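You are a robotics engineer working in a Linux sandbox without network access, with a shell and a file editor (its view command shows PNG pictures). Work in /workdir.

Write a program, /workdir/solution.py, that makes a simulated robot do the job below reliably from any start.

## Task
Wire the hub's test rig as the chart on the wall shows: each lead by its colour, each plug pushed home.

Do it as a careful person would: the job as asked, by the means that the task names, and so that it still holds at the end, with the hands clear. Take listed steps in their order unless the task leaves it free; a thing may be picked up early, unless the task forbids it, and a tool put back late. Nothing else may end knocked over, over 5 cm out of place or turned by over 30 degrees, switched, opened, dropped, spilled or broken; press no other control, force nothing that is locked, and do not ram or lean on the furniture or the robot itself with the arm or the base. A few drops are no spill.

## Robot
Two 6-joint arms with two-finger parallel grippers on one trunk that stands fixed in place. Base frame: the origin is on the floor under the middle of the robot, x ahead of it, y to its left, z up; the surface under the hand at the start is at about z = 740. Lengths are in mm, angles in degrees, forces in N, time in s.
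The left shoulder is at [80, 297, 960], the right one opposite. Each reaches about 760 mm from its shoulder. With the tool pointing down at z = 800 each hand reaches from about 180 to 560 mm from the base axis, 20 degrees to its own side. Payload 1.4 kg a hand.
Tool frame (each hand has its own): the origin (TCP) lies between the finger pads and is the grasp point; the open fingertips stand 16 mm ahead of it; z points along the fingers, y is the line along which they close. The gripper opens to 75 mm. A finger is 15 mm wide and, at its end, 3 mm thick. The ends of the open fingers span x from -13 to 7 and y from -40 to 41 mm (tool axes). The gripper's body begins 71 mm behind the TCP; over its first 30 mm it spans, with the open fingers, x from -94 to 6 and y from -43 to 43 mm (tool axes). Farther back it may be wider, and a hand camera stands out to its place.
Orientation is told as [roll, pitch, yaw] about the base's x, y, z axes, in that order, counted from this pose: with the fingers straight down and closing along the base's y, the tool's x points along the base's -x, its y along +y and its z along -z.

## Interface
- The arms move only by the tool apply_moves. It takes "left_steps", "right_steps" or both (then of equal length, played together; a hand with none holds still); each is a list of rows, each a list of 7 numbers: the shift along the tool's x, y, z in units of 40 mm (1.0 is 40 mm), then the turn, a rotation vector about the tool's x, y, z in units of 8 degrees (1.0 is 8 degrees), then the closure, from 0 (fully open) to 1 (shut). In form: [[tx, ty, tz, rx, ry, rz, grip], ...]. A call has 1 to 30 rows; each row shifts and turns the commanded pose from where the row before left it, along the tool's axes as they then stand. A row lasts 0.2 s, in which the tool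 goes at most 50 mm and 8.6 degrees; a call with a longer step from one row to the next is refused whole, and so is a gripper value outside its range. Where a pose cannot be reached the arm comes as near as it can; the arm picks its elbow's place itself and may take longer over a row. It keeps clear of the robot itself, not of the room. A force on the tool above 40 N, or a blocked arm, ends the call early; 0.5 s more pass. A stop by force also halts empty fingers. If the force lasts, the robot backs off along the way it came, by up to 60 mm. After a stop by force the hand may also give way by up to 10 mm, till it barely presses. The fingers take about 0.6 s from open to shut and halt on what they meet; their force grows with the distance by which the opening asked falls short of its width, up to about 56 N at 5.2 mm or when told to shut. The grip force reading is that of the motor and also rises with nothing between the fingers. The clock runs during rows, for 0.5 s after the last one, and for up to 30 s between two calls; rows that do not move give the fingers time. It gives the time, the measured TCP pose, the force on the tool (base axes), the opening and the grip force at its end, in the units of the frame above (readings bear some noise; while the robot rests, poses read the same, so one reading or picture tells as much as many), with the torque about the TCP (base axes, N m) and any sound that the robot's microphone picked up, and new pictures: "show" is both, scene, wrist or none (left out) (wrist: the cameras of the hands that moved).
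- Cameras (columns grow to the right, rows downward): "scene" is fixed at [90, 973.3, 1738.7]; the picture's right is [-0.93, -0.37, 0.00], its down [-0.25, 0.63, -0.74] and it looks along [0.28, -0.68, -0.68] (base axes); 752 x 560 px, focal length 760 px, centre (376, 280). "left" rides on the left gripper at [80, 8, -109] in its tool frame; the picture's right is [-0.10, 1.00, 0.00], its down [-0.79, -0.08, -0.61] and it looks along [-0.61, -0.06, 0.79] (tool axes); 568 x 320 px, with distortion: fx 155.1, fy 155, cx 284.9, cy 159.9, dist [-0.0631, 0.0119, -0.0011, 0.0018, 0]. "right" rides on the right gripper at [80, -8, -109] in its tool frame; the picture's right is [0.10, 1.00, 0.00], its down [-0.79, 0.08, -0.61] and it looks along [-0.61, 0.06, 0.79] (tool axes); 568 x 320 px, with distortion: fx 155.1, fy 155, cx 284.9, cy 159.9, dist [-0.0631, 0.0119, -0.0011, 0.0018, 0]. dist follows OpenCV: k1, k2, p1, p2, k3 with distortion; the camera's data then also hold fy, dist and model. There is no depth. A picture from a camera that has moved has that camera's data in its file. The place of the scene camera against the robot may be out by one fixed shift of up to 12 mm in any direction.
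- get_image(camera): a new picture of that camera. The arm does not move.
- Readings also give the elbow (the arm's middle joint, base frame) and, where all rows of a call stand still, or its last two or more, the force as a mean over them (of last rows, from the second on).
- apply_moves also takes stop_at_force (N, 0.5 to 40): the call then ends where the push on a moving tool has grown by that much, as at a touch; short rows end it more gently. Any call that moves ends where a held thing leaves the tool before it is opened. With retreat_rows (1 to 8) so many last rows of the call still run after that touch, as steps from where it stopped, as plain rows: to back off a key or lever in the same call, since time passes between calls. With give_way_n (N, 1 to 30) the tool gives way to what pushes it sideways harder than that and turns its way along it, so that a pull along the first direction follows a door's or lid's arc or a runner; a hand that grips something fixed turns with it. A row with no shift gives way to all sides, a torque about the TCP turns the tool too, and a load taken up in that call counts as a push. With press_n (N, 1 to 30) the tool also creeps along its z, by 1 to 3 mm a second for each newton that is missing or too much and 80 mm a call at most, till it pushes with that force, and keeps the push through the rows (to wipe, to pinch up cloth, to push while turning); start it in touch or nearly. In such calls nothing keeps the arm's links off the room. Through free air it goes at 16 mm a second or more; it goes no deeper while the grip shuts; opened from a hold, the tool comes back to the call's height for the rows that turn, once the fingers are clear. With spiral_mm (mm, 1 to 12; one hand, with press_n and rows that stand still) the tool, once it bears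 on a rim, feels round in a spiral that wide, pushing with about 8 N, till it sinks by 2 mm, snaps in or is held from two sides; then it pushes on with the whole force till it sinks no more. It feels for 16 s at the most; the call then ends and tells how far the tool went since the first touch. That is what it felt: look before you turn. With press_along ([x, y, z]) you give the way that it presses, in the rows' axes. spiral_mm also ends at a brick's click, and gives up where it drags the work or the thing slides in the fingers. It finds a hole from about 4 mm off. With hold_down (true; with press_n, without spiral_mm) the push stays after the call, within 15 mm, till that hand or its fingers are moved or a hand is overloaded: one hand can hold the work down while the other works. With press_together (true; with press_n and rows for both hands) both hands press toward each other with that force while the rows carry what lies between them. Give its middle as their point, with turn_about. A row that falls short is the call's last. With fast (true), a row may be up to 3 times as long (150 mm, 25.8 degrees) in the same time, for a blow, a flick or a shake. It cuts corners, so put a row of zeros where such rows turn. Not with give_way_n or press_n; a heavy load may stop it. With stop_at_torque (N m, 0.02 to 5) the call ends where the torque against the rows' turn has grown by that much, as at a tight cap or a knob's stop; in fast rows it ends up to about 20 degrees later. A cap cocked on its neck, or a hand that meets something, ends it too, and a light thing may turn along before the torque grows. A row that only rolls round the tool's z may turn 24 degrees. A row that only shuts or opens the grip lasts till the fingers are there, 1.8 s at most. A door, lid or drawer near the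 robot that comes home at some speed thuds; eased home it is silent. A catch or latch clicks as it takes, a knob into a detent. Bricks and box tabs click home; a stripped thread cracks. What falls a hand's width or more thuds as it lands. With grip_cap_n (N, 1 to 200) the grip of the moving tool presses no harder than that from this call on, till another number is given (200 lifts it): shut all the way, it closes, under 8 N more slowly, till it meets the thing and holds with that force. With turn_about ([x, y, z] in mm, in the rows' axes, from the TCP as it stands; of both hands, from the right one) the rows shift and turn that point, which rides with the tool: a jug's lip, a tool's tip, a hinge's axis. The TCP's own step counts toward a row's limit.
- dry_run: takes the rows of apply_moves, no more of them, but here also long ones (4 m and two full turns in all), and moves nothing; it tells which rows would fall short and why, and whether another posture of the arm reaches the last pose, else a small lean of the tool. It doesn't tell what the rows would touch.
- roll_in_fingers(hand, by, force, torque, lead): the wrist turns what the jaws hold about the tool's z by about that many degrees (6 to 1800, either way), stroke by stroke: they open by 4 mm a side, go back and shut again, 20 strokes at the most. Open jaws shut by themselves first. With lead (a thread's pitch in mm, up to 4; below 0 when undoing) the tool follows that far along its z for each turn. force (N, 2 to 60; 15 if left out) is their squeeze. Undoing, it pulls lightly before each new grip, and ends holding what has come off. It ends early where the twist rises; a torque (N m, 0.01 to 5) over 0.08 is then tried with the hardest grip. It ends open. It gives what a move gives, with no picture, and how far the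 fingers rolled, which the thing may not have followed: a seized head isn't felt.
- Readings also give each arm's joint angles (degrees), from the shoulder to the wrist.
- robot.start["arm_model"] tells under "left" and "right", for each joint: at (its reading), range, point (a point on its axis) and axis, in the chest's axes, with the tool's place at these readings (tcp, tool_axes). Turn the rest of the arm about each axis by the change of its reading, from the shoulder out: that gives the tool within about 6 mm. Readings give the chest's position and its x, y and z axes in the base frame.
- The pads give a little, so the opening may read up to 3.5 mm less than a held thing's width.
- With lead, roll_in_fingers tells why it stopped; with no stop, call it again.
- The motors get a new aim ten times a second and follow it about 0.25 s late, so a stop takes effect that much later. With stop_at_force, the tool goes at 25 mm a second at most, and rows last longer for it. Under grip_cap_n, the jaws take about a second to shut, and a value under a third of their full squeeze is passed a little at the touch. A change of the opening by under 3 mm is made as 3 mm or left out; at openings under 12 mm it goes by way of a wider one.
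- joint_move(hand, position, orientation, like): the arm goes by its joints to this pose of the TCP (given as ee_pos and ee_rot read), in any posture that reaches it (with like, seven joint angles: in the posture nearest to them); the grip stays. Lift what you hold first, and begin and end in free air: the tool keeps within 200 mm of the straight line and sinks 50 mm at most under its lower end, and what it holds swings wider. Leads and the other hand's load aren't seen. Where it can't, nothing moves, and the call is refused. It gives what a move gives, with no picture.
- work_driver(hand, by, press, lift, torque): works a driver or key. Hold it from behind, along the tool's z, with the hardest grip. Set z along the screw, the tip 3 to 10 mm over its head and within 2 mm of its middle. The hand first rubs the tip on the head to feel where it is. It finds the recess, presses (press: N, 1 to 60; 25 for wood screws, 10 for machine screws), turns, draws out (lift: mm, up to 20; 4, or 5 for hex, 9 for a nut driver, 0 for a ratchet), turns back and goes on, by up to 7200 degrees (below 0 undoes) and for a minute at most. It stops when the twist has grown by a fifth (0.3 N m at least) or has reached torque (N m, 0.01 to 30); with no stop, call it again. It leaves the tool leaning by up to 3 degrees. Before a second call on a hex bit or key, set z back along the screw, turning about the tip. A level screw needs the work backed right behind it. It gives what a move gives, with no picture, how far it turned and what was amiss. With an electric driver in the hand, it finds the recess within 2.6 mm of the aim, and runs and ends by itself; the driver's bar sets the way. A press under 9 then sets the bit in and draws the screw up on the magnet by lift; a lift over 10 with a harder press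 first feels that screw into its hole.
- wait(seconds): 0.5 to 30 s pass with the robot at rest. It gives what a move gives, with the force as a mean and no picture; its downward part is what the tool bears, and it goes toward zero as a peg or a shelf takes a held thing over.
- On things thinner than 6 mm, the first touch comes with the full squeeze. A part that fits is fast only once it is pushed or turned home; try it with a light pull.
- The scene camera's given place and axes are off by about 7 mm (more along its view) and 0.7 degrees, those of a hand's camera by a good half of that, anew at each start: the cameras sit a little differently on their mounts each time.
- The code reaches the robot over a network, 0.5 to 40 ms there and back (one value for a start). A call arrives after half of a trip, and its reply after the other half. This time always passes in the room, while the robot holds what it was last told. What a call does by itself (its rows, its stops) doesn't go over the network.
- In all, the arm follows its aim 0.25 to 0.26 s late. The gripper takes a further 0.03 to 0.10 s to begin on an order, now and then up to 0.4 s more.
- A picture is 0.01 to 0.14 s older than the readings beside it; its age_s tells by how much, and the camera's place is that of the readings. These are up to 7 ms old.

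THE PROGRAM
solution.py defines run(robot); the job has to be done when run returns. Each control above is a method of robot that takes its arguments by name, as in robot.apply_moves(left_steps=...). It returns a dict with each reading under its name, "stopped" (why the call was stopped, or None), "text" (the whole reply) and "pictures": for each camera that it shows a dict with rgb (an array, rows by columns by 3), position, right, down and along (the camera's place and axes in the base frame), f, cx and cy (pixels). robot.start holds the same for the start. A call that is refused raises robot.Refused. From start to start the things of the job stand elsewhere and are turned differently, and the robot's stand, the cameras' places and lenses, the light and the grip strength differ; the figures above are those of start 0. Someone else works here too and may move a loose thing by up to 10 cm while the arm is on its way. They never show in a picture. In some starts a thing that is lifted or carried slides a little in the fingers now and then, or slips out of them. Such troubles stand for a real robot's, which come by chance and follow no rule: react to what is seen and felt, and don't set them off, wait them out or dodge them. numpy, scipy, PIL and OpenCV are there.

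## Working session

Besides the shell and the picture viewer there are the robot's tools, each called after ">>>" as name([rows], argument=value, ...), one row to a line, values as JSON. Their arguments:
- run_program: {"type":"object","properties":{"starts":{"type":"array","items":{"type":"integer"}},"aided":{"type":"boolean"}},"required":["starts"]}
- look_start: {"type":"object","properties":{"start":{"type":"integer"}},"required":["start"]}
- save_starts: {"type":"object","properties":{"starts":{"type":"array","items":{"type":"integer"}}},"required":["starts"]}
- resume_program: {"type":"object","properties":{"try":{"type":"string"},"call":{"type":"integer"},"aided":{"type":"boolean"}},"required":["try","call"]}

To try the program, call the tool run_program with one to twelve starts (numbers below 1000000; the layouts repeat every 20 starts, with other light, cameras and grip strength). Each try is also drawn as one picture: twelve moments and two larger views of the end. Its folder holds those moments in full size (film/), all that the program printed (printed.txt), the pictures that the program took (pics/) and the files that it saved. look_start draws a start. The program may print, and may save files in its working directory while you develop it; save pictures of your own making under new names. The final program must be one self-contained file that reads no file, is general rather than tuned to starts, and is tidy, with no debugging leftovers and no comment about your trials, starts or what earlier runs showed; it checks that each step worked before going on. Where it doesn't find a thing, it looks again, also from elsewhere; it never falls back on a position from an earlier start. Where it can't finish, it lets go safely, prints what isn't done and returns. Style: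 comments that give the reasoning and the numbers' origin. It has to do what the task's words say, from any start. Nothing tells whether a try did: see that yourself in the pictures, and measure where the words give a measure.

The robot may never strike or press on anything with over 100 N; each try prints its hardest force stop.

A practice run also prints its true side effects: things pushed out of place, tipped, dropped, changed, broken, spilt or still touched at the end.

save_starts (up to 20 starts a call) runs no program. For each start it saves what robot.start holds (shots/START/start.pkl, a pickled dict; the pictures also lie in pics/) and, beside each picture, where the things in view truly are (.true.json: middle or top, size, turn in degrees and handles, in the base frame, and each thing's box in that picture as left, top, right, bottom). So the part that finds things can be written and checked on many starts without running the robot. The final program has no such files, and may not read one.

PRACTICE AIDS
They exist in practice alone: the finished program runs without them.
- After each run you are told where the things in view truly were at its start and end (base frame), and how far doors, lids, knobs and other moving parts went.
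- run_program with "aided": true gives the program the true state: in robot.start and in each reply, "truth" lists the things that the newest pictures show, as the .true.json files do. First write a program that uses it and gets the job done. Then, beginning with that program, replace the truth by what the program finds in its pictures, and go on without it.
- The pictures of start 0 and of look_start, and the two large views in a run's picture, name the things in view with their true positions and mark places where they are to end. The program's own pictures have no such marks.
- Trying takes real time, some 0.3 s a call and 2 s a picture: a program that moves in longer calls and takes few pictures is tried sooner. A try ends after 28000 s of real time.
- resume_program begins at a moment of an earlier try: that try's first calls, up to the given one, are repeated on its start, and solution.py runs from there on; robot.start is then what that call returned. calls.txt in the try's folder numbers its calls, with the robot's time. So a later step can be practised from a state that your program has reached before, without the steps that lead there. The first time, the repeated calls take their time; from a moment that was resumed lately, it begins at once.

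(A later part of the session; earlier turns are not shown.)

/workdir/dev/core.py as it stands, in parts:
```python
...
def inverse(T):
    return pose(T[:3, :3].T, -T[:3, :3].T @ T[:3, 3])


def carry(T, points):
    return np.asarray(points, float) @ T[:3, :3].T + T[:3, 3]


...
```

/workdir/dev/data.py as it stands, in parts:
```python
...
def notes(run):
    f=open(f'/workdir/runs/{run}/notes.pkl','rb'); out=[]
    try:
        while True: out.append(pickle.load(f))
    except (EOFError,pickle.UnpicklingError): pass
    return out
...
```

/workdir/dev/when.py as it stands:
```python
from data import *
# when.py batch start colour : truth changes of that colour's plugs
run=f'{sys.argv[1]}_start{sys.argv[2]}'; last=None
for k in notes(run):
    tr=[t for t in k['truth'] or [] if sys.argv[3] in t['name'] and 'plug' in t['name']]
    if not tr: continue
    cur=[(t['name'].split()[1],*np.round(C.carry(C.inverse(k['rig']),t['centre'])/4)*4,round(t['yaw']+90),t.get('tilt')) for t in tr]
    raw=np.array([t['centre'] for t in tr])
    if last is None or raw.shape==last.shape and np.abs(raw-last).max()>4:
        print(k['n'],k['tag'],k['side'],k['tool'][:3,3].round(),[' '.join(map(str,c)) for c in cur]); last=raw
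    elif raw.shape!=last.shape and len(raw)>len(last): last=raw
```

View /workdir/dev/a.png

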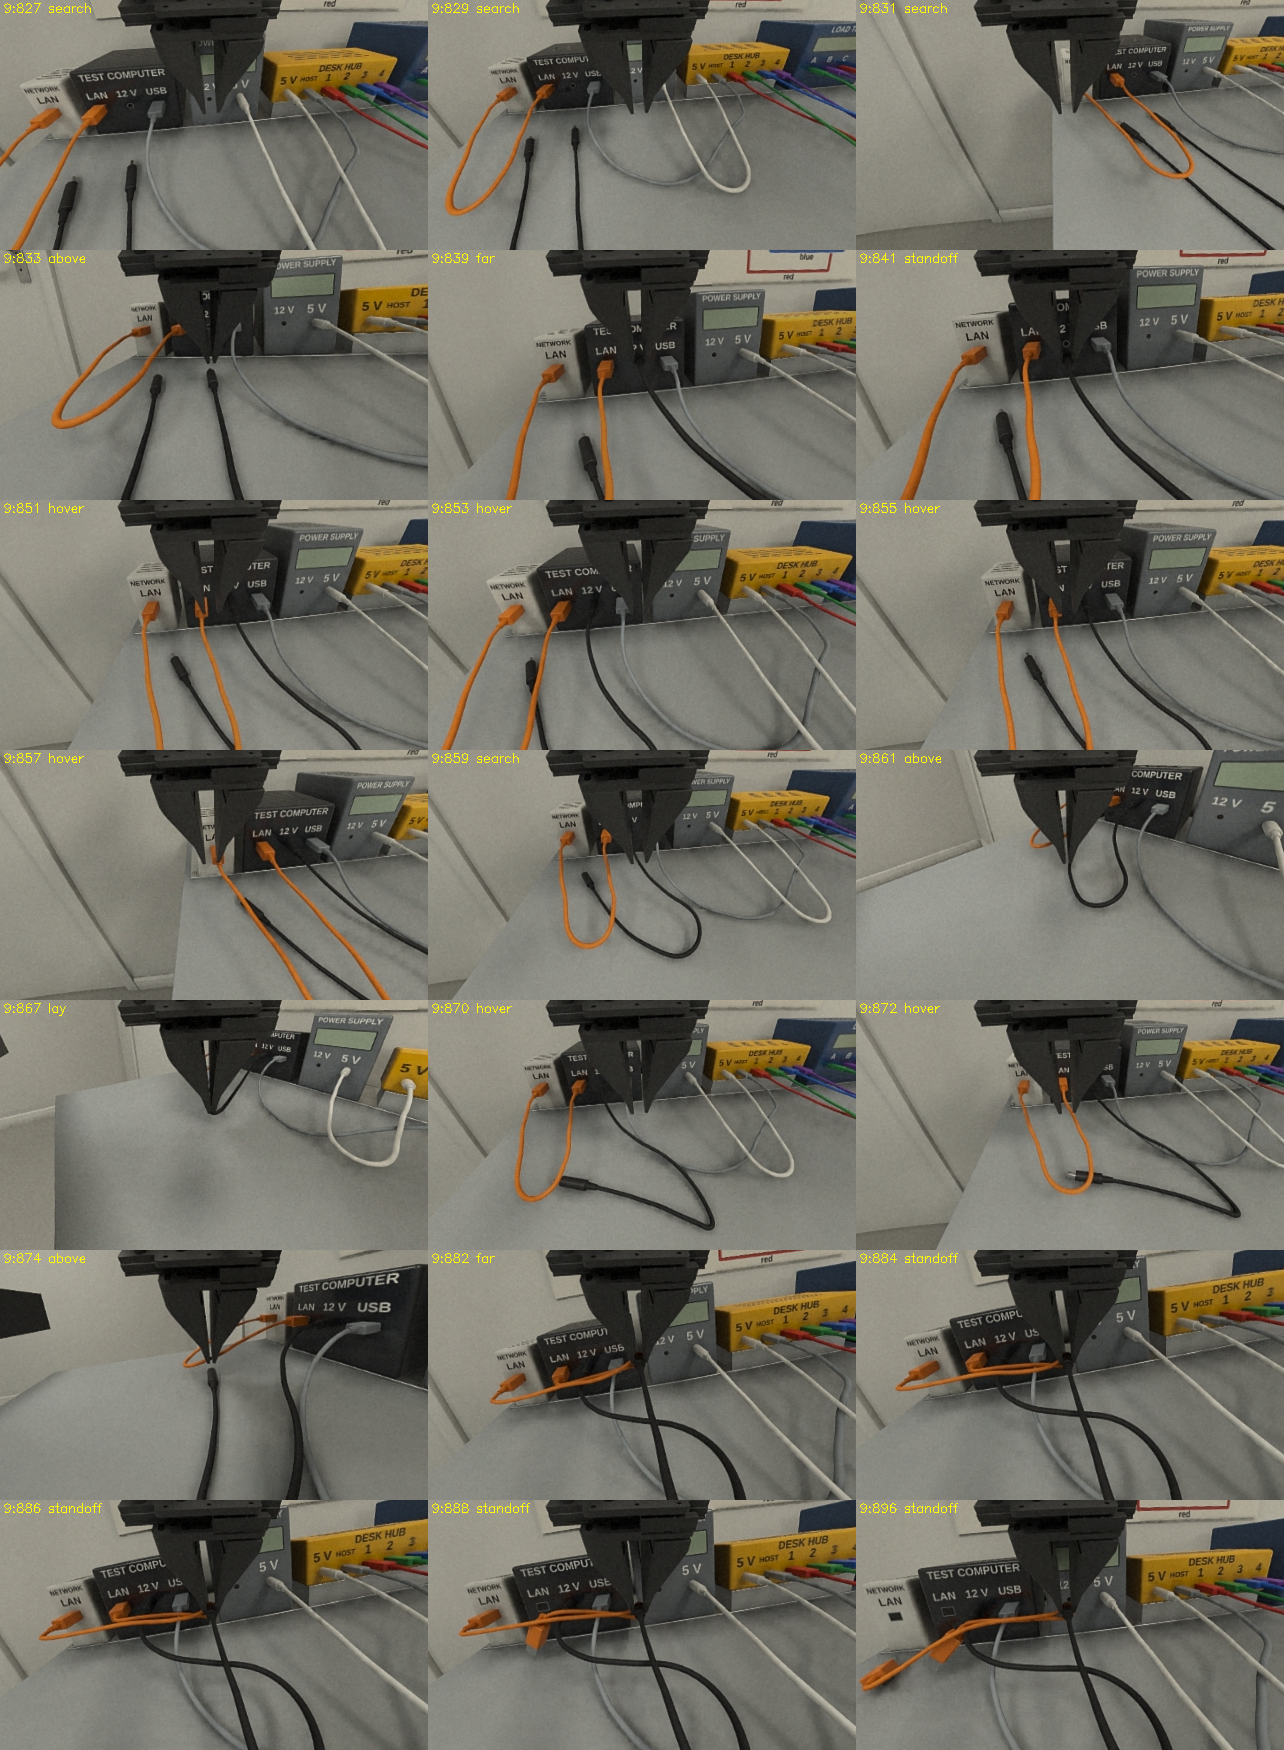

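```bash
cd /workdir && cat src/45_bench.py; cat dev/gm.py
```

```text
# ------------------------------------------------- finding plugs on the bench

MAP_X, MAP_Y = np.arange(-4.0, -300, -1), np.arange(50.0, -745, -1)   # the bench as a map, 1 mm to the pixel


def hand_mask(view):
    """Which pixels the hand hides: the fingers, and all beyond them up to the gripper's body."""
    mask = np.zeros(view.grey.shape, np.uint8)
    body = np.array([(x, y, z) for x in (-94, 8) for y in (-52, 52) for z in (-69, -90)], float)
    for piece in finger_pieces(view.gap, 4) + [body]:
        cv2.fillConvexPoly(mask, cv2.convexHull(view.project(carry(view.tool, piece)).astype(np.int32)), 1)
    return cv2.dilate(mask, np.ones((7, 7))).astype(np.float32)


def from_above(view):
    """A picture laid on the map, as the logarithm of each colour over the bench's own, and a weight for each pixel.

    Dividing by the bench takes out the light, the camera's colour cast and soft shadows.
    """
    X, Y = np.meshgrid(MAP_X, MAP_Y, indexing="ij")
    pixels = view.project(np.stack([X, Y, np.full_like(X, BENCH + 5)], -1))
    down, across = np.gradient(pixels, axis=0), np.gradient(pixels, axis=1)
    sharpness = np.abs(down[..., 0] * across[..., 1] - down[..., 1] * across[..., 0])
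    seen = view.inside(pixels, 3) & (view.sample(hand_mask(view), pixels) < 0.1) & (sharpness > 0.05)
    if seen.sum() < 2000:
        return np.zeros((*X.shape, 3), np.float32), np.zeros(X.shape, np.float32)
    image = np.log(view.sample(view.rgb, pixels) + 4)
    small, bench = image[::3, ::3], np.median(image[seen], 0)
    for shade, tint in ((0.5, 0.08), (0.2, 0.05), (0.1, 0.04)):
        off = small - bench
        plain = (seen[::3, ::3] & (np.abs(off.mean(2)) < shade) & (off.std(2) < tint)).astype(np.float32)[..., None]
        bench = (blur(small * plain, 5) + 0.01 * bench) / (blur(plain, 5)[..., None] + 0.01)
    edge = np.minimum(cv2.distanceTransform(seen.astype(np.uint8), cv2.DIST_L2, 3) / 15, 1)
    return image - cv2.resize(bench, X.shape[::-1]), (edge ** 2 * np.minimum(sharpness, 1.5) ** 3).astype(np.float32)


# The leads' colours as the map shows them (means over plug bodies).
COLOURS = {"orange": (0.21, -0.38, -1.27), "green": (-0.88, -0.08, -0.68), "red": (0.14, -1.0, -1.12),
           "purple": (-0.22, -0.70, 0.03), "blue": (-1.03, -0.44, 0.17)}


def ramp(value, none, full):
    return np.clip((value - none) / (full - none), 0, 1)


def colour_share(image, spread, colour):
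    """For each pixel of a map, how much of it (0 to 1) a lead of this colour covers.

    `spread` is how far the three colours lay apart in the pictures. A cord
    that only one of them shows there fades in the map, but stays clear in that.
    """
    image = blur(image, 0.8)
    light, blueness = image.mean(2), image[..., 2] - image[..., 0]
    if colour in COLOURS:
        tint, wanted = (np.exp(c) / np.exp(c).mean(-1, keepdims=True) - 1 for c in (image, np.array(COLOURS[colour])))
        along = tint @ wanted / np.linalg.norm(wanted)
        likeness = along / (np.linalg.norm(tint, axis=2) + 1e-6)
        return ramp(along / np.linalg.norm(wanted), 0.15, 0.75) * ramp(likeness, 0.94, 0.975)
    neutral = ramp(image.std(2), 0.13, 0.07)
    if colour == "black":
        return ramp(light, -0.45, -1.0) * neutral
    if colour == "white":   # brighter and a little warmer than the bench
        return ramp(light, -0.1, 0.15) * ramp(blueness, -0.01, -0.035) * neutral
    # Grey is as bright as the bench, and only 4 % bluer. So are the bench's edge and the rig's plate.
    neutral = cv2.erode(ramp(spread, 0.075, 0.05), np.ones((5, 5))) * (MAP_Y < 15) * (MAP_X[:, None] < -16)
    return ramp(blur(blueness, 1), 0.008, 0.032) * ramp(light, -0.9, -0.6) * neutral


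# A "place" is how a thing lies on the bench: x, y and heading.

def place_of(T):
    return np.array([T[0, 3], T[1, 3], heading(T)])


def behind(place, distance):
    angle = np.radians(place[2])
    return place - distance * np.array([np.cos(angle), np.sin(angle), 0])


def grid(*axes):
    return np.array(list(itertools.product(*axes)), float)


def on_map(places, points):
    """For each place, the map's pixels of these points (x, y) of the thing."""
    x, y, angle = np.reshape(places, (-1, 3)).T[..., None]
    sin, cos = np.sin(np.radians(angle)), np.cos(np.radians(angle))
    along, across = np.transpose(points)
    return np.stack([MAP_Y[0] - y - sin * along - cos * across, MAP_X[0] - x - cos * along + sin * across], -1)


def mean_at(image, places, points):
    return View.sample(image, on_map(places, points)).mean(1)


def outline_score(share, plug, places):
    """How plug-like (1 at best) the map is at each place."""
    length, half = plug.body[0], plug.body[1] / 2
    front, rear = np.linspace(-2, -length / 2, 4), np.linspace(-length / 2, 2 - length, 4)
    across, cone = np.linspace(-1, 1, 5), -length - np.arange(2, 18, 3)
    groups = [(grid(front, across * (half - 1.5)), True, 1.5), (grid(rear, across * (half - 1.5)), True, 1.5),
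              (grid(cone, [-1, 1]), True, 1.5), (grid([4, 7, 10, 13], across * half), False, 1.5)]   # the metal tip
    for side in (1, -1):
        groups += [(grid(np.r_[front, rear], side * (half + np.array([4, 6]))), False, 0.7),
                   (grid(cone[1:4] - 1, side * np.array([6.5, 8])), False, 0.5)]
    return 1 - sum(weight * np.abs(coloured - mean_at(share, places, points)) for points, coloured, weight in groups) / 3


def spot_plugs(share, kinds):
    """Plug-like places on a map of one colour, best first, as (score, place)."""
    thick = blur(share, 4) * (MAP_X[:, None] > MAP_X[-25])
    peaks = np.argwhere((thick > 0.5) & (thick == cv2.dilate(thick, np.ones((9, 9)))))
    coarse = grid(np.arange(-10, 11, 2.5), np.arange(-10, 11, 2.5), np.arange(-180, 180, 10))
    coarse[:, :2] += 12.5 * np.c_[np.cos(np.radians(coarse[:, 2])), np.sin(np.radians(coarse[:, 2]))]
    fine = grid(*[np.linspace(-1, 1, 7)] * 3) * [2, 2, 7]
    spots = []
    for i, j in sorted(peaks, key=lambda p: -thick[p[0], p[1]])[:30]:
        for kind in kinds:
            best = np.array([MAP_X[i], MAP_Y[j], 0])
            for offsets in (coarse, fine, fine / 2):
                scores = outline_score(share, PLUGS[kind], best + offsets)
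                best = best + offsets[scores.argmax()]
            if behind(best, 45)[0] < -12:   # or its cord would run into the rig
                spots.append((scores.max(), best))
    kept = []
    for score, place in sorted(spots, key=lambda spot: -spot[0]):
        if all(apart(behind(place, 12.5), behind(other, 12.5)) > 10 for _, other in kept):
            kept.append((score, place))
    return kept


def apart(a, b):
    return np.hypot(a[0] - b[0], a[1] - b[1])


def trace(share, place):
    """The places of a plug's cord at 38, 44, 50... mm behind its shoulder, as far as the map shows it."""
    cord, bends = [behind(place, 38)], grid([0], [0], np.arange(-24, 25, 3))
    for k in range(26):
        shown = mean_at(share, cord[-1] + bends, grid([-5, -9, -13, -17], [0]))
        if k > 3 and shown.max() < 0.2:
            break
        cord.append(behind(cord[-1] + bends[np.argmax(shown - np.abs(bends[:, 2]) / 120)], 6))
    return cord


class Bench:
    """Pictures blended into one map, each counting most where it is sharpest."""

    def __init__(self):
        self.total = np.zeros((len(MAP_X), len(MAP_Y), 4), np.float32)
        self.weight = np.zeros(self.total.shape[:2], np.float32)
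        self.shares = {}

    def add(self, views):
        for view in views:
            image, weight = from_above(view)
            self.total += np.dstack([image, blur(image, 0.8).var(2)]) * weight[..., None]
            self.weight += weight
        self.shares = {}
        return self

    def share(self, colour):
        if colour not in self.shares:
            mean = self.total / (self.weight[..., None] + 1e-9)
            self.shares[colour] = colour_share(mean[..., :3], np.sqrt(mean[..., 3]), colour).astype(np.float32)
        return self.shares[colour]

    def whole(self, colour):
        """The share of one colour, with the gaps closed where other cords cross it."""
        others = np.max([self.share(other) for other in CHART if other not in (colour, "grey")], 0)
        closed = cv2.morphologyEx(self.share(colour), cv2.MORPH_CLOSE, np.ones((13, 13)))
        return np.maximum(self.share(colour), np.minimum(closed, 2 * cv2.dilate(others, np.ones((7, 7)))))

    def shows(self, places):
        return View.sample(self.weight, on_map(places, [(0, 0), (-40, 0)])).min() > 0.02

    def clutter(self, plugs):
        """How much of each pixel leads cover, but for these plugs and their cords; unseen ones count as a third."""
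        others = {colour: self.share(colour).copy() for colour in CHART}
        for loose in plugs:
            for colour, share in others.items():
                half = 10 if colour == loose.colour else loose.plug.body[1] / 2 + 1
                body = on_map(loose.place, [(10, half), (10, -half), (-27, -half), (-40, -3), (-40, 3), (-27, half)])
                cv2.fillPoly(share, np.round(body).astype(np.int32), 0)
                cord = np.round(on_map(loose.cord, [(0, 0)])).astype(np.int32)
                cv2.polylines(share, [cord], False, 0, 11 if colour == loose.colour else 3)
        return np.where(self.weight < 1e-3, np.float32(0.3), np.max(list(others.values()), 0))


def bight(colour):
    """A map of how far (mm) each point lies within the bight that this lead makes once both its plugs are in.

    The cord starts 37 mm from the front and sinks 42 mm to the bench; the wider the span, the more pointed it lies.
    """
    (left, kind), (right, _) = (SOCKETS[name] for name in CHART[colour])
    half, cord = (right - left) / 2, 358 if kind == "wide" else 314   # the cords' lengths, measured on the maps
    across = (MAP_Y + left + half) / half
    across = np.abs(across) if left > 50 else np.maximum(-across, 0)   # the strip by the bench's end is of no use
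    depth = 37 + 0.95 * np.sqrt((cord / 2) ** 2 - half ** 2 - 42 ** 2) * (1 - across ** np.clip(200 / half, 1.7, 4))
    inside = ((-MAP_X[:, None] < depth) & (across <= 1)).astype(np.uint8)
    return cv2.distanceTransform(inside, cv2.DIST_L2, 5) - cv2.distanceTransform(1 - inside, cv2.DIST_L2, 5)


def intrusion(bights, plug, places):
    """How far (mm) a plug at each place, or the fingers that take it, would reach into these bights."""
    beside = plug.body[1] / 2 + 12
    points = [(plug.tip[0], 0), (-13, beside), (-13, -beside), (-40, beside - 4), (-40, 4 - beside)]
    return View.sample(bights, on_map(places, points)).max(1)


from data import *
# gm.py batch colour cols start:n ... : the map of the hover views that end at call n, and one colour's share
ims=[]
for a in sys.argv[4:]:
    s,n=a.split(':'); n=int(n); V=views(f'{sys.argv[1]}_start{s}',['hover','search'],n-3,n)
    B=C.Bench().add(V); m=B.total[...,:3]/(B.weight[...,None]+1e-9); im=np.clip(np.exp(m)*140,0,255).astype(np.uint8)
    c=int(np.clip(50-np.mean([v.tool[1,3] for v in V]),120,795-120))
    if sys.argv[2]!='-':
        sh=np.repeat((B.share(sys.argv[2])*255).astype(np.uint8)[...,None],3,2); ims.append(label(np.vstack([im[:200,c-120:c+120],sh[:200,c-120:c+120]]),a))
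    else: ims.append(label(im[:220,c-120:c+120],a))
save('a',grid(ims,int(sys.argv[3])))
```

```bash
cd /workdir/dev && python3 gm.py 020 - 6 11:411 11:430 11:447 11:455 11:468 11:480 11:492 11:507 11:519 11:531 11:543 11:564 11:579 11:603 11:626 11:655 11:681 11:729; python3 when.py 020 11 orange; python3 when.py 020 11 black
```

```text
3 survey left [-145. -125.  112.] ['network -124.0 -100.0 -44.0 1 90', 'network -108.0 -128.0 -44.0 6 90']
419 lay left [ -78. -123.  -21.] ['network -100.0 -100.0 -40.0 22 90', 'network -100.0 -128.0 -40.0 17 90']
441 hover left [-141.  -90.   32.] ['network -104.0 -104.0 -40.0 25 90', 'network -100.0 -128.0 -40.0 25 90']
502 lay left [-202. -130.  -20.] ['network -120.0 -104.0 -36.0 19 82', 'network -108.0 -124.0 -36.0 37 90']
513 down left [-181. -121.  -28.] ['network -120.0 -104.0 -40.0 23 90', 'network -112.0 -124.0 -40.0 38 90']
527 down left [-146. -117.  -20.] ['network -116.0 -108.0 -40.0 26 90', 'network -108.0 -124.0 -36.0 36 90']
553 lay left [-204. -156.  -21.] ['network -128.0 -116.0 -36.0 37 83', 'network -112.0 -124.0 -36.0 38 90']
574 lay left [-202. -216.  -19.] ['network -132.0 -124.0 -40.0 49 90', 'network -120.0 -132.0 -36.0 50 86']
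613 lay left [-200. -216.  -12.] ['network -136.0 -132.0 -40.0 50 90', 'network -132.0 -148.0 -36.0 50 82']
636 lay left [-203. -249.  -21.] ['network -140.0 -148.0 -40.0 61 90', 'network -132.0 -160.0 -36.0 60 84']
776 far right [ -44. -331.   35.] ['network -140.0 -152.0 -40.0 67 90', 'network -128.0 -168.0 -40.0 71 89']
3 survey left [-145. -125.  112.] ['round -120.0 -28.0 -48.0 231 90', 'round -112.0 -48.0 -44.0 207 95']
419 lay left [ -78. -123.  -21.] ['round -116.0 -36.0 -40.0 254 90', 'round -56.0 -116.0 -28.0 205 94']
422 hover left [ -54. -160.   32.] ['round -116.0 -40.0 -40.0 258 90', 'round -48.0 -120.0 -40.0 196 84']
438 lay left [-130.  -76.  -18.] ['round -104.0 -68.0 -28.0 215 91', 'round -48.0 -124.0 -36.0 191 82']
441 hover left [-141.  -90.   32.] ['round -104.0 -64.0 -40.0 245 88', 'round -48.0 -124.0 -36.0 191 82']
463 lay left [-115.  -79.  -19.] ['round -92.0 -68.0 -28.0 216 88', 'round -48.0 -124.0 -36.0 191 82']
466 hover left [-71. -80.  32.] ['round -92.0 -68.0 -40.0 234 87', 'round -48.0 -124.0 -36.0 191 82']
502 lay left [-202. -130.  -20.] ['round -96.0 -64.0 -36.0 222 82', 'round -68.0 -120.0 -36.0 171 79']
513 down left [-181. -121.  -28.] ['round -100.0 -68.0 -36.0 226 81', 'round -72.0 -116.0 -36.0 183 80']
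525 down left [-146. -118.  -20.] ['round -100.0 -64.0 -36.0 234 85', 'round -64.0 -116.0 -36.0 199 79']
537 down left [-167. -126.  -27.] ['round -100.0 -64.0 -36.0 232 80', 'round -64.0 -124.0 -36.0 190 80']
553 lay left [-204. -156.  -21.] ['round -112.0 -76.0 -36.0 240 81', 'round -72.0 -124.0 -36.0 189 85']
574 lay left [-202. -216.  -19.] ['round -124.0 -92.0 -36.0 251 81', 'round -80.0 -124.0 -36.0 210 82']
613 lay left [-200. -216.  -12.] ['round -136.0 -104.0 -36.0 257 80', 'round -88.0 -128.0 -36.0 221 81']
636 lay left [-203. -249.  -21.] ['round -148.0 -120.0 -36.0 -87 79', 'round -96.0 -136.0 -36.0 233 80']
687 down left [-203. -225.  -27.] ['round -148.0 -120.0 -36.0 261 82', 'round -96.0 -140.0 -36.0 225 81']
715 hover left [-192. -223.   30.] ['round -152.0 -124.0 -36.0 -89 80', 'round -96.0 -140.0 -36.0 225 82']
```

View /workdir/dev/a.png

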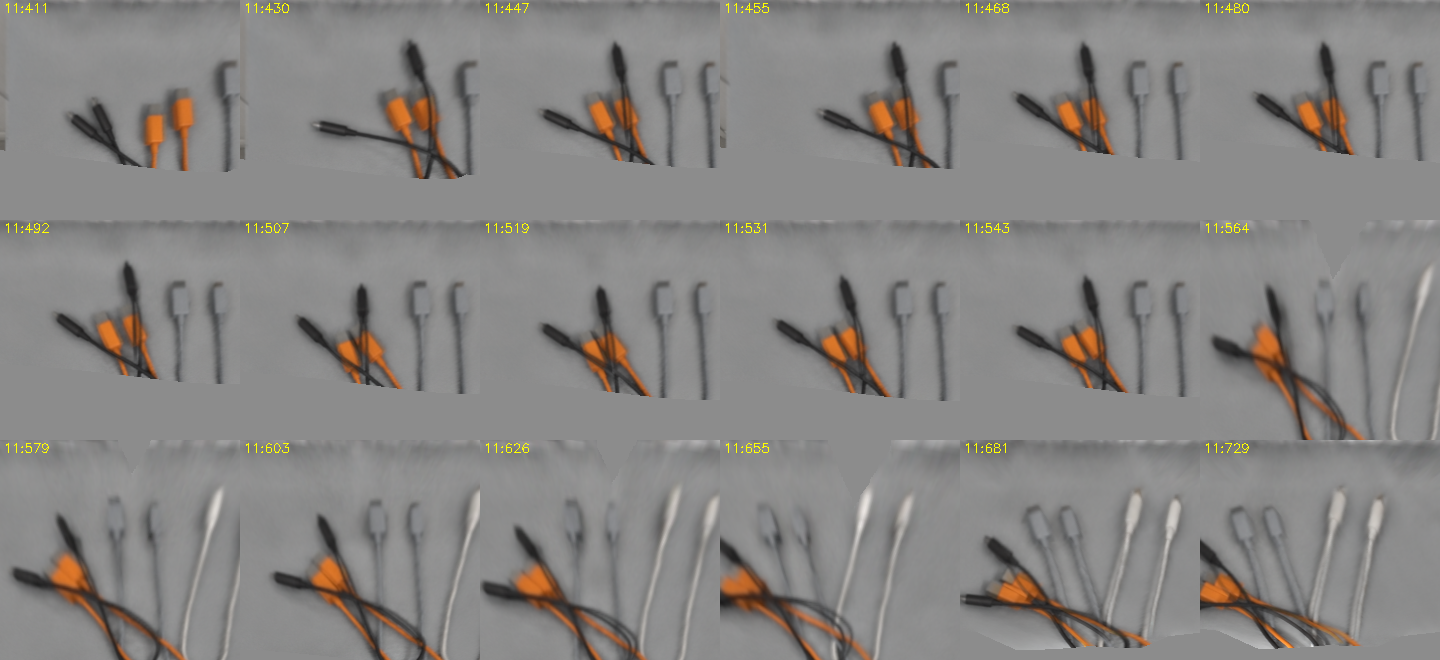

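```bash
cd /workdir/dev && python3 gm.py 020 - 6 0:429 0:446 0:459 0:480 0:656 0:677 6:243 6:260 6:273 6:296 6:475 6:481 18:445 18:462 18:475 18:500 18:772 18:797 19:291 19:314 19:341 19:375 19:557 19:583 7:293 7:308 7:342 7:359 7:604 7:629 2>&1 | tail -3
```

```text
  File "/workdir/dev/gm.py", line 7, in <module>
    c=int(np.clip(50-np.mean([v.tool[1,3] for v in V]),120,795-120))
ValueError: cannot convert float NaN to integer
```

```bash
cd /workdir && grep -h " ROOM orange" runs/020_start*/out.txt; grep -n "^48[0-9] \|^49[0-9] \|^50[0-9] " runs/020_start6/out.txt | cut -c1-200 | grep -v miss | tail -22
```

```text
429 ROOM orange 22.19 [ -50.   -112.36    1.1 ] 1.93 [-100.51  -49.36    1.1 ]
446 ROOM orange 66.73 [-106.    -72.85   13.04] 2.51 [-81.85  -2.85  13.04]
484 ROOM orange 4.31 [-50.   -89.19 -17.95] 0.89 [-77.34 -75.19 -17.95]
411 ROOM orange 16.30 [ -57.   -116.55   24.87] 2.35 [-110.73  -46.55   24.87]
430 ROOM orange 30.69 [-113.    -65.47   35.  ] 0.57 [-129.86  -30.47   78.29]
455 ROOM orange 7.50 [-99.   -68.85  35.  ] 0.57 [-118.16  -54.85   66.67]
270 ROOM orange 26.66 [-169.    -58.15   35.  ] 1.35 [-143.69  -30.15   35.56]
502 ROOM orange 14.31 [ -92.   -133.68  -35.  ] 0.81 [-205.32  -28.68 -154.52]
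524 ROOM orange 36.16 [-197.    -12.57   10.77] 0.44 [-149.69  -12.57   10.77]
256 ROOM orange 6.75 [-176.    -51.11    0.59] 1.00 [-177.69  -37.11    0.59]
349 ROOM orange 23.09 [-183.   -46.9   -1.3] 1.94 [-142.28  -32.9    -1.3 ]
445 ROOM orange 36.22 [ -50.   -119.04   10.12] 2.33 [-73.96 -35.04  10.12]
462 ROOM orange 69.56 [-78.   -70.05  35.  ] 0.84 [-83.     6.95  35.3 ]
291 ROOM orange 27.08 [ -57.   -106.09   23.66] 3.07 [-31.34 -43.09  23.66]
301 ROOM orange 26.83 [ -50.   -106.58   22.55] 3.09 [-32.03 -43.58  22.55]
314 ROOM orange 56.38 [-64.   -74.14  25.61] 0.99 [-56.44 -11.14  25.61]
358 ROOM orange 5.09 [-50.   -85.85 -22.14] 1.16 [-57.81 -78.85 -22.14]
275 ROOM orange 3.85 [-148.    -67.61   24.09] 0.23 [-170.33  -46.61   24.09]
243 ROOM orange 51.59 [ -50.   -121.22   -4.67] 2.03 [-81.83 -23.22  -4.67]
260 ROOM orange 84.85 [-106.    -68.43   29.81] 1.89 [-76.49  22.57  29.81]
300 ROOM orange 15.06 [-50.   -92.42 -17.91] 0.69 [-80.72 -64.42 -17.91]
293 ROOM orange 24.24 [ -50.   -108.5    27.61] 0.74 [-144.96  -31.5    27.61]
380 ROOM orange 26.62 [-50.   -99.06  35.  ] 1.40 [-83.21 -36.06  35.91]
401 ROOM orange 58.66 [-85.   -73.02  35.  ] 0.63 [-107.16   -3.02   45.37]
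361:481 shut True 8.60 0.48
362:481 TRY supply_12_V round 0
363:485 short -0.81 -0.73
364:485 slid [ 0.68 -0.29 -0.2  -0.01 -0.36 -0.34] -0.15
371:490 pull [0. 0. 0.]
372:492 touch [-1.42  0.19 -0.71] rot [ 0.09  1.99 -0.97] F [-5.6  1.6  3.4] 8.60 
373:494 probe [ 2.48  0.12 -0.53] rot [ 0.13  1.52 -0.9 ] F [-1.6  1.5 -0.6] 8.60 
374:496 push [ 7.56  0.07 -0.55] rot [ 0.05  1.16 -0.43] F [ 1.1 -0.5 -1.1] 8.60 snap
375:496 DONE supply 12 V 15 549.60
376:500 spots black ()
377:500 spots black ()
378:502 spots black ()
379:502 spots black ()
```

```bash
cd /workdir/dev && python3 gm.py 020 - 6 0:429 0:446 0:459 0:480 0:656 0:677 6:243 6:260 6:273 6:296 6:475 6:500 18:445 18:462 18:475 18:500 18:772 18:795 19:291 19:314 19:341 19:375 19:557 19:583 7:293 7:308 7:342 7:359 7:604 7:629 2>&1 | tail -3
```

```text
(no output)
```

View /workdir/dev/a.png

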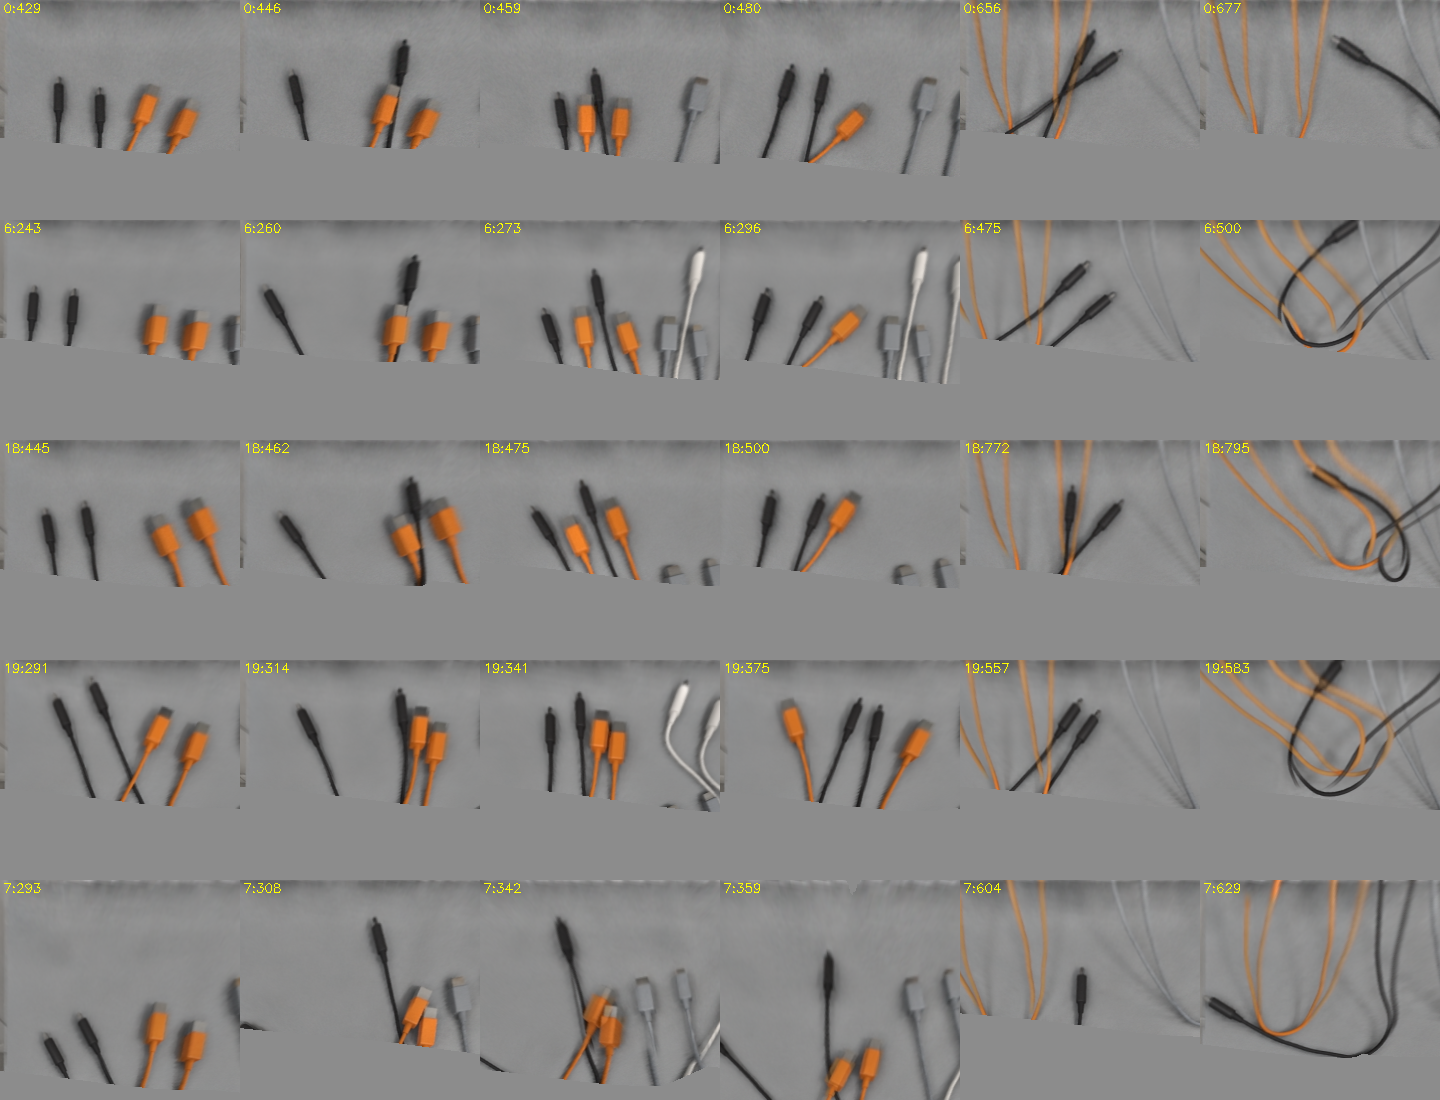

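```bash
cd /workdir && cat dev/pushes.py | head -40; cat > dev/seg.py <<'EOF'
from data import *
# seg.py batch start from to colour : log lines with the truth of the nearest plug
run=f'{sys.argv[1]}_start{sys.argv[2]}'; lo,hi=int(sys.argv[3]),int(sys.argv[4]); N={k['n']:k for k in notes(run)}
for l in open(f'/workdir/runs/{run}/out.txt'):
    w=l.split()
    if not w[0].isdigit() or not lo<=int(w[0])<=hi or w[1] in('miss','spots','pull'): continue
    k=N.get(int(w[0])); x=''
    if k and w[1] in('touch','probe','push','slid','shut'):
        tr=[t for t in k['truth'] or [] if 'plug' in t['name']]
        if tr:
            t=min(tr,key=lambda t:np.linalg.norm(C.carry(C.inverse(k['rig']),t['centre'])-k['tool'][:3,3])); x=f" | {t['name'].split()[0]} {t['centre']} {t['yaw']+90:.0f} {t.get('tilt')}"
    print(l.rstrip()[:170],x)
EOF
cd dev; python3 seg.py 020 17 578 672; python3 seg.py 020 13 376 462
```

```text
from data import *
import re
KC={n.replace(' ','_'):c for c,ss in C.CHART.items() for n in ss}
kinds=sys.argv[2].split(',')
for s in sys.argv[3:]:
    run=f'{sys.argv[1]}_start{s}'; N=notes(run); L=open(f'/workdir/runs/{run}/out.txt').read().split('\n')
    byn={k['n']:k for k in N}
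    for i,l in enumerate(L):
        m=re.match(r'(\d+) TRY (\S+) (\S+) (\S+)',l)
        if not m or m[3] not in kinds and kinds!=['fail']: continue
        col=KC[m[2]]; out=''; res='?'
        for x in L[i+1:]:
            w=x.split()
            if len(w)<2: break
            f=lambda: [float(a) for a in re.findall(r'-?\d+\.\d*',x.split(None,2)[2])]
            if w[1]=='slid': v=f(); out+=f' slid z{v[2]:.1f} p{v[4]:.0f}'
            if w[1]=='touch': out=out.split(' |')[0]
            if w[1] in('probe','push'):
                v=f(); k=byn[int(w[0])]; tr=[t for t in k['truth'] or [] if col in t['name'] and 'plug' in t['name']]; tt=''
                if tr:
                    P=C.carry(k['rig']@k['tool'],[0,0,12]); t=min(tr,key=lambda t:np.linalg.norm(np.array(t['centre'])-P))
                    tt=f" T(x{t['centre'][0]%50:.0f} z{t['centre'][2]-788:.0f} y{(t['yaw']+180)%180-90:.0f} p{90-t.get('tilt',0)})"
                out+=f" | {w[1][:2]} {v[0]:.1f},{v[1]:.1f},{v[2]:.1f} r{v[3]:.0f},{v[4]:.0f},{v[5]:.0f}"+tt
            if w[1] in('DONE','FAILED'): res=w[1][0]; break
        if kinds!=['fail'] or res=='F' or out.count('pu')>1: print(f'{res} {s}:{m[1]} {m[2][:9]} d{m[4]}{out}')
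578 SIGHT supply 12 V (([-150.82  -69.61   11.61] 5.94 7) ([-176.25  -41.93    3.05] 6.00 5)) truth ((round (351.00 244.00 745.00) 3.00 90) (round (377.00 215.00 745.00)  
578 free [ 0.37 -0.05  0.3 ] -1.25 -0.00 -2.26 
578 GRASP left (-13.20 40.00 False) 0.01 
582 down [ 0.43 -0.59  0.2 ] [-1.95 -1.9   0.11] [-7.   0.6 17.4] 
583 halt left (stopped in row 1 (left hand): the force on the tool passed its limit at 40 N (the readings are from after the stop); the commanded pose is now the measured 
585 shut True 15.20 0.58  | black [378.0, 213.0, 745.0] 11 90
589 SIGHT supply 12 V (([-149.71  -71.24   11.85] 5.82 7) ([-175.53  -41.69    3.21] 5.93 5)) truth ((round (352.00 245.00 745.00) 3.00 90) (round (378.00 213.00 745.00)  
589 free [-0.12  0.11  0.87] -0.67 -0.01 -3.84 
589 GRASP left (-13.20 40.00 False) 1.20 
593 down [ 0.23 -0.07 -0.01] [ 0.26 -0.24  0.43] [-1.4 -0.6  6.9] 
595 shut True 8.20 0.39  | black [378.0, 213.0, 745.0] 12 90
595 TRY supply_12_V round 0 
599 short 3.47 -2.41 
601 short 2.59 -1.41 
603 short 1.87 -0.48 
603 slid [-0.31 -0.24  2.88 -0.01 -4.59 -0.11] 3.52  | black [511.0, 95.0, 787.0] 0 87
605 short 1.15 0.09 
609 touch [-1.43  0.48 -1.43] rot [0.11 5.04 0.24] F [-2.   0.4  2. ] 8.20  | black [518.0, 92.0, 785.0] 0 85
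611 probe [-1.42  0.08 -1.96] rot [-0.05  5.08  0.09] F [-0.1 -1.   1.9] 8.20  | black [518.0, 91.0, 784.0] 0 85
620 touch [-1.41  0.85 -0.23] rot [0.22 5.62 0.19] F [-0.5 -0.1  1.9] 8.20  | black [518.0, 92.0, 786.0] 0 84
622 probe [-1.4   0.17 -1.82] rot [ 0.07  5.23 -0.2 ] F [ 3.9 -3.7 -0.8] 8.20  | black [518.0, 91.0, 784.0] 0 85
630 touch [-1.03  0.28  1.27] rot [ 0.36  5.77 -0.18] F [-5.8  3.   0.2] 8.20  | black [519.0, 91.0, 788.0] 0 84
632 probe [-0.63  0.06  1.82] rot [ 0.48  5.66 -0.44] F [ 0.3 -0.1  2.2] 8.20  | black [519.0, 91.0, 788.0] -1 84
638 touch [-1.42 -0.34 -1.29] rot [ 0.11  5.37 -0.58] F [-0.8  0.4  0.4] 8.20  | black [518.0, 91.0, 785.0] -1 85
640 probe [-1.4  -1.04 -1.61] rot [ 0.01  5.28 -0.91] F [ 2.4 -1.3 -0.3] 8.20  | black [518.0, 90.0, 785.0] -1 85
646 touch [-0.58 -0.13  1.8 ] rot [ 0.54  5.57 -0.71] F [-1.5  0.4  0.3] 8.20  | black [519.0, 91.0, 788.0] -1 84
648 probe [-0.28 -0.07  2.38] rot [ 0.76  5.61 -1.02] F [-6.2  3.   0.9] 8.20  | black [519.0, 91.0, 789.0] -1 87
654 touch [-1.2   0.87 -0.44] rot [ 0.9   5.3  -0.92] F [-2.   0.3  1.8] 8.20  | black [518.0, 92.0, 786.0] -1 88
656 probe [-1.26  0.77 -0.56] rot [ 0.92  5.22 -1.08] F [ 2.1 -1.5  0.4] 8.20  | black [518.0, 92.0, 786.0] -1 88
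661 touch [-1.08 -0.09 -0.31] rot [ 0.69  5.11 -1.27] F [ 2.5 -3.5  2.5] 8.20  | black [519.0, 92.0, 786.0] -2 88
663 probe [-1.09 -0.19 -0.31] rot [ 0.74  5.09 -1.44] F [-4.8  1.7  1.8] 8.20  | black [519.0, 92.0, 786.0] -2 88
665 FAILED supply 12 V 8.20 
666 withdraw 6 [-1.8  -0.47 -0.91] 8.20 
666 ASIDE [ -95. -136.    0.] False True 
376 SIGHT computer LAN (([-51.54 -74.24 -29.3 ] 9.89 14)) truth ((network (529.00 337.00 788.00) 180.00 90) (network (479.00 269.00 748.00) 152.00 81)) 
376 free [0.56 0.21 1.28] 0.91 3.07 7.34 
376 GRASP left (-13.20 40.00 False) 0.18 
380 down [-0.22  0.22 -0.19] [-1.61  1.24 -3.38] [-0.6 -1.4  2.4] 
381 light 13.90 
384 shut True 13.00 0.36  | orange [480.0, 268.0, 748.0] 151 81
384 TRY computer_LAN network 0 
388 short -2.16 -1.24 
390 short -0.81 -1.64 
390 slid [-0.48 -0.1  -0.26 -0.01  0.21  0.2 ] -0.29  | orange [509.0, 278.0, 783.0] 180 78
397 touch [-2.67  0.26 -1.06] rot [0.22 2.41 0.06] F [-0.9  0.2  2.9] 13.00  | orange [517.0, 277.0, 789.0] 180 79
399 probe [-2.65  0.31 -1.36] rot [0.15 2.42 0.13] F [-7.3  0.6  3.7] 13.00  | orange [517.0, 277.0, 789.0] 180 79
404 touch [-0.97  0.18  2.4 ] rot [0.21 3.24 0.12] F [-1.8 -0.2  2.6] 13.00  | orange [519.0, 277.0, 793.0] 180 78
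406 probe [0.12 0.15 2.17] rot [0.15 2.8  0.12] F [ 1.3 -0.8  2.3] 13.00  | orange [520.0, 277.0, 793.0] 180 78
408 push [2.42 0.18 1.85] rot [-0.09  1.92 -0.  ] F [-1.5 -0.6 -0.2] 13.00  | orange [522.0, 277.0, 792.0] 180 79
410 push [2.52 0.13 0.74] rot [-0.08  6.2  -0.03] F [-4.5 -2.1  0.5] 13.00  | orange [523.0, 277.0, 793.0] 180 77
411 halt left (stopped in row 11 (left hand): the arm was blocked; the commanded pose is now the measured one) 
413 push [2.73 0.11 0.7 ] rot [-0.11  3.38 -0.23] F [-0.1 -0.3  0.4] 13.00  | orange [523.0, 277.0, 792.0] 180 80
414 halt left (stopped in row 15 (left hand): the arm was blocked; the commanded pose is now the measured one) 
416 push [ 2.76  0.2  -2.34] rot [-0.1   9.43  0.  ] F [ 0.  -1.3 -2.2] 13.00  | orange [523.0, 277.0, 792.0] 180 80
416 FAILED computer LAN 13.00 
417 withdraw 6 [ 7.53 -0.8  -2.28] 13.00 
417 ASIDE [-80. -60.   0.] False True 
424 SIGHT computer LAN (([-64.73 -77.81 -30.7 ] 9.68 12)) truth ((network (529.00 337.00 788.00) 180.00 90) (network (466.00 265.00 748.00) 151.00 82)) 
424 free [0.26 0.21 0.96] 1.07 2.79 7.09 
424 GRASP left (-13.20 40.00 False) 0.16 
428 down [ 0.09  0.13 -0.1 ] [-1.07 -0.7   0.65] [-2.6  0.   6.5] 
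430 shut True 13.00 0.56  | orange [466.0, 264.0, 748.0] 150 82
430 TRY computer_LAN network 0 
434 short 1.32 -0.98 
436 short 1.06 -0.45 
436 slid [ 0.34 -0.   -0.23  0.06 -1.64  0.23] 0.07  | orange [509.0, 277.0, 785.0] 180 79
442 touch [-1.72 -0.42  0.14] rot [0.12 1.79 0.06] F [-4.4 -0.5  3.4] 13.00  | orange [518.0, 277.0, 790.0] 180 80
444 probe [ 0.22 -0.13  1.88] rot [0.13 1.31 0.08] F [-3.2  0.3  6.1] 13.00  | orange [520.0, 277.0, 792.0] 180 81
446 push [ 2.31 -0.15  1.6 ] rot [ 0.01  1.58 -0.02] F [-7.4  0.8  2.9] 13.00  | orange [522.0, 277.0, 791.0] 180 80
448 push [2.37 0.01 0.33] rot [0.08 6.37 0.23] F [-8.3 -1.8  0. ] 13.00  | orange [523.0, 277.0, 792.0] 180 78
449 halt left (stopped in row 11 (left hand): the arm was blocked; the commanded pose is now the measured one) 
451 push [ 2.75 -0.02  0.29] rot [0.04 2.36 0.01] F [-0.4 -0.3  0.4] 13.00  | orange [523.0, 277.0, 791.0] 180 82
452 halt left (stopped in row 15 (left hand): the arm was blocked; the commanded pose is now the measured one) 
454 push [ 2.45  0.02 -2.21] rot [0.01 9.28 0.08] F [ 2.3  0.2 -1. ] 13.00  | orange [523.0, 277.0, 791.0] 180 81
454 FAILED computer LAN 13.00 
455 withdraw 6 [14.23 -1.26  1.13] 13.00 
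456 withdraw 11 [-0.75 -1.67  1.41] 13.00 
456 ASIDE [-80. -48.   0.] False True 
```

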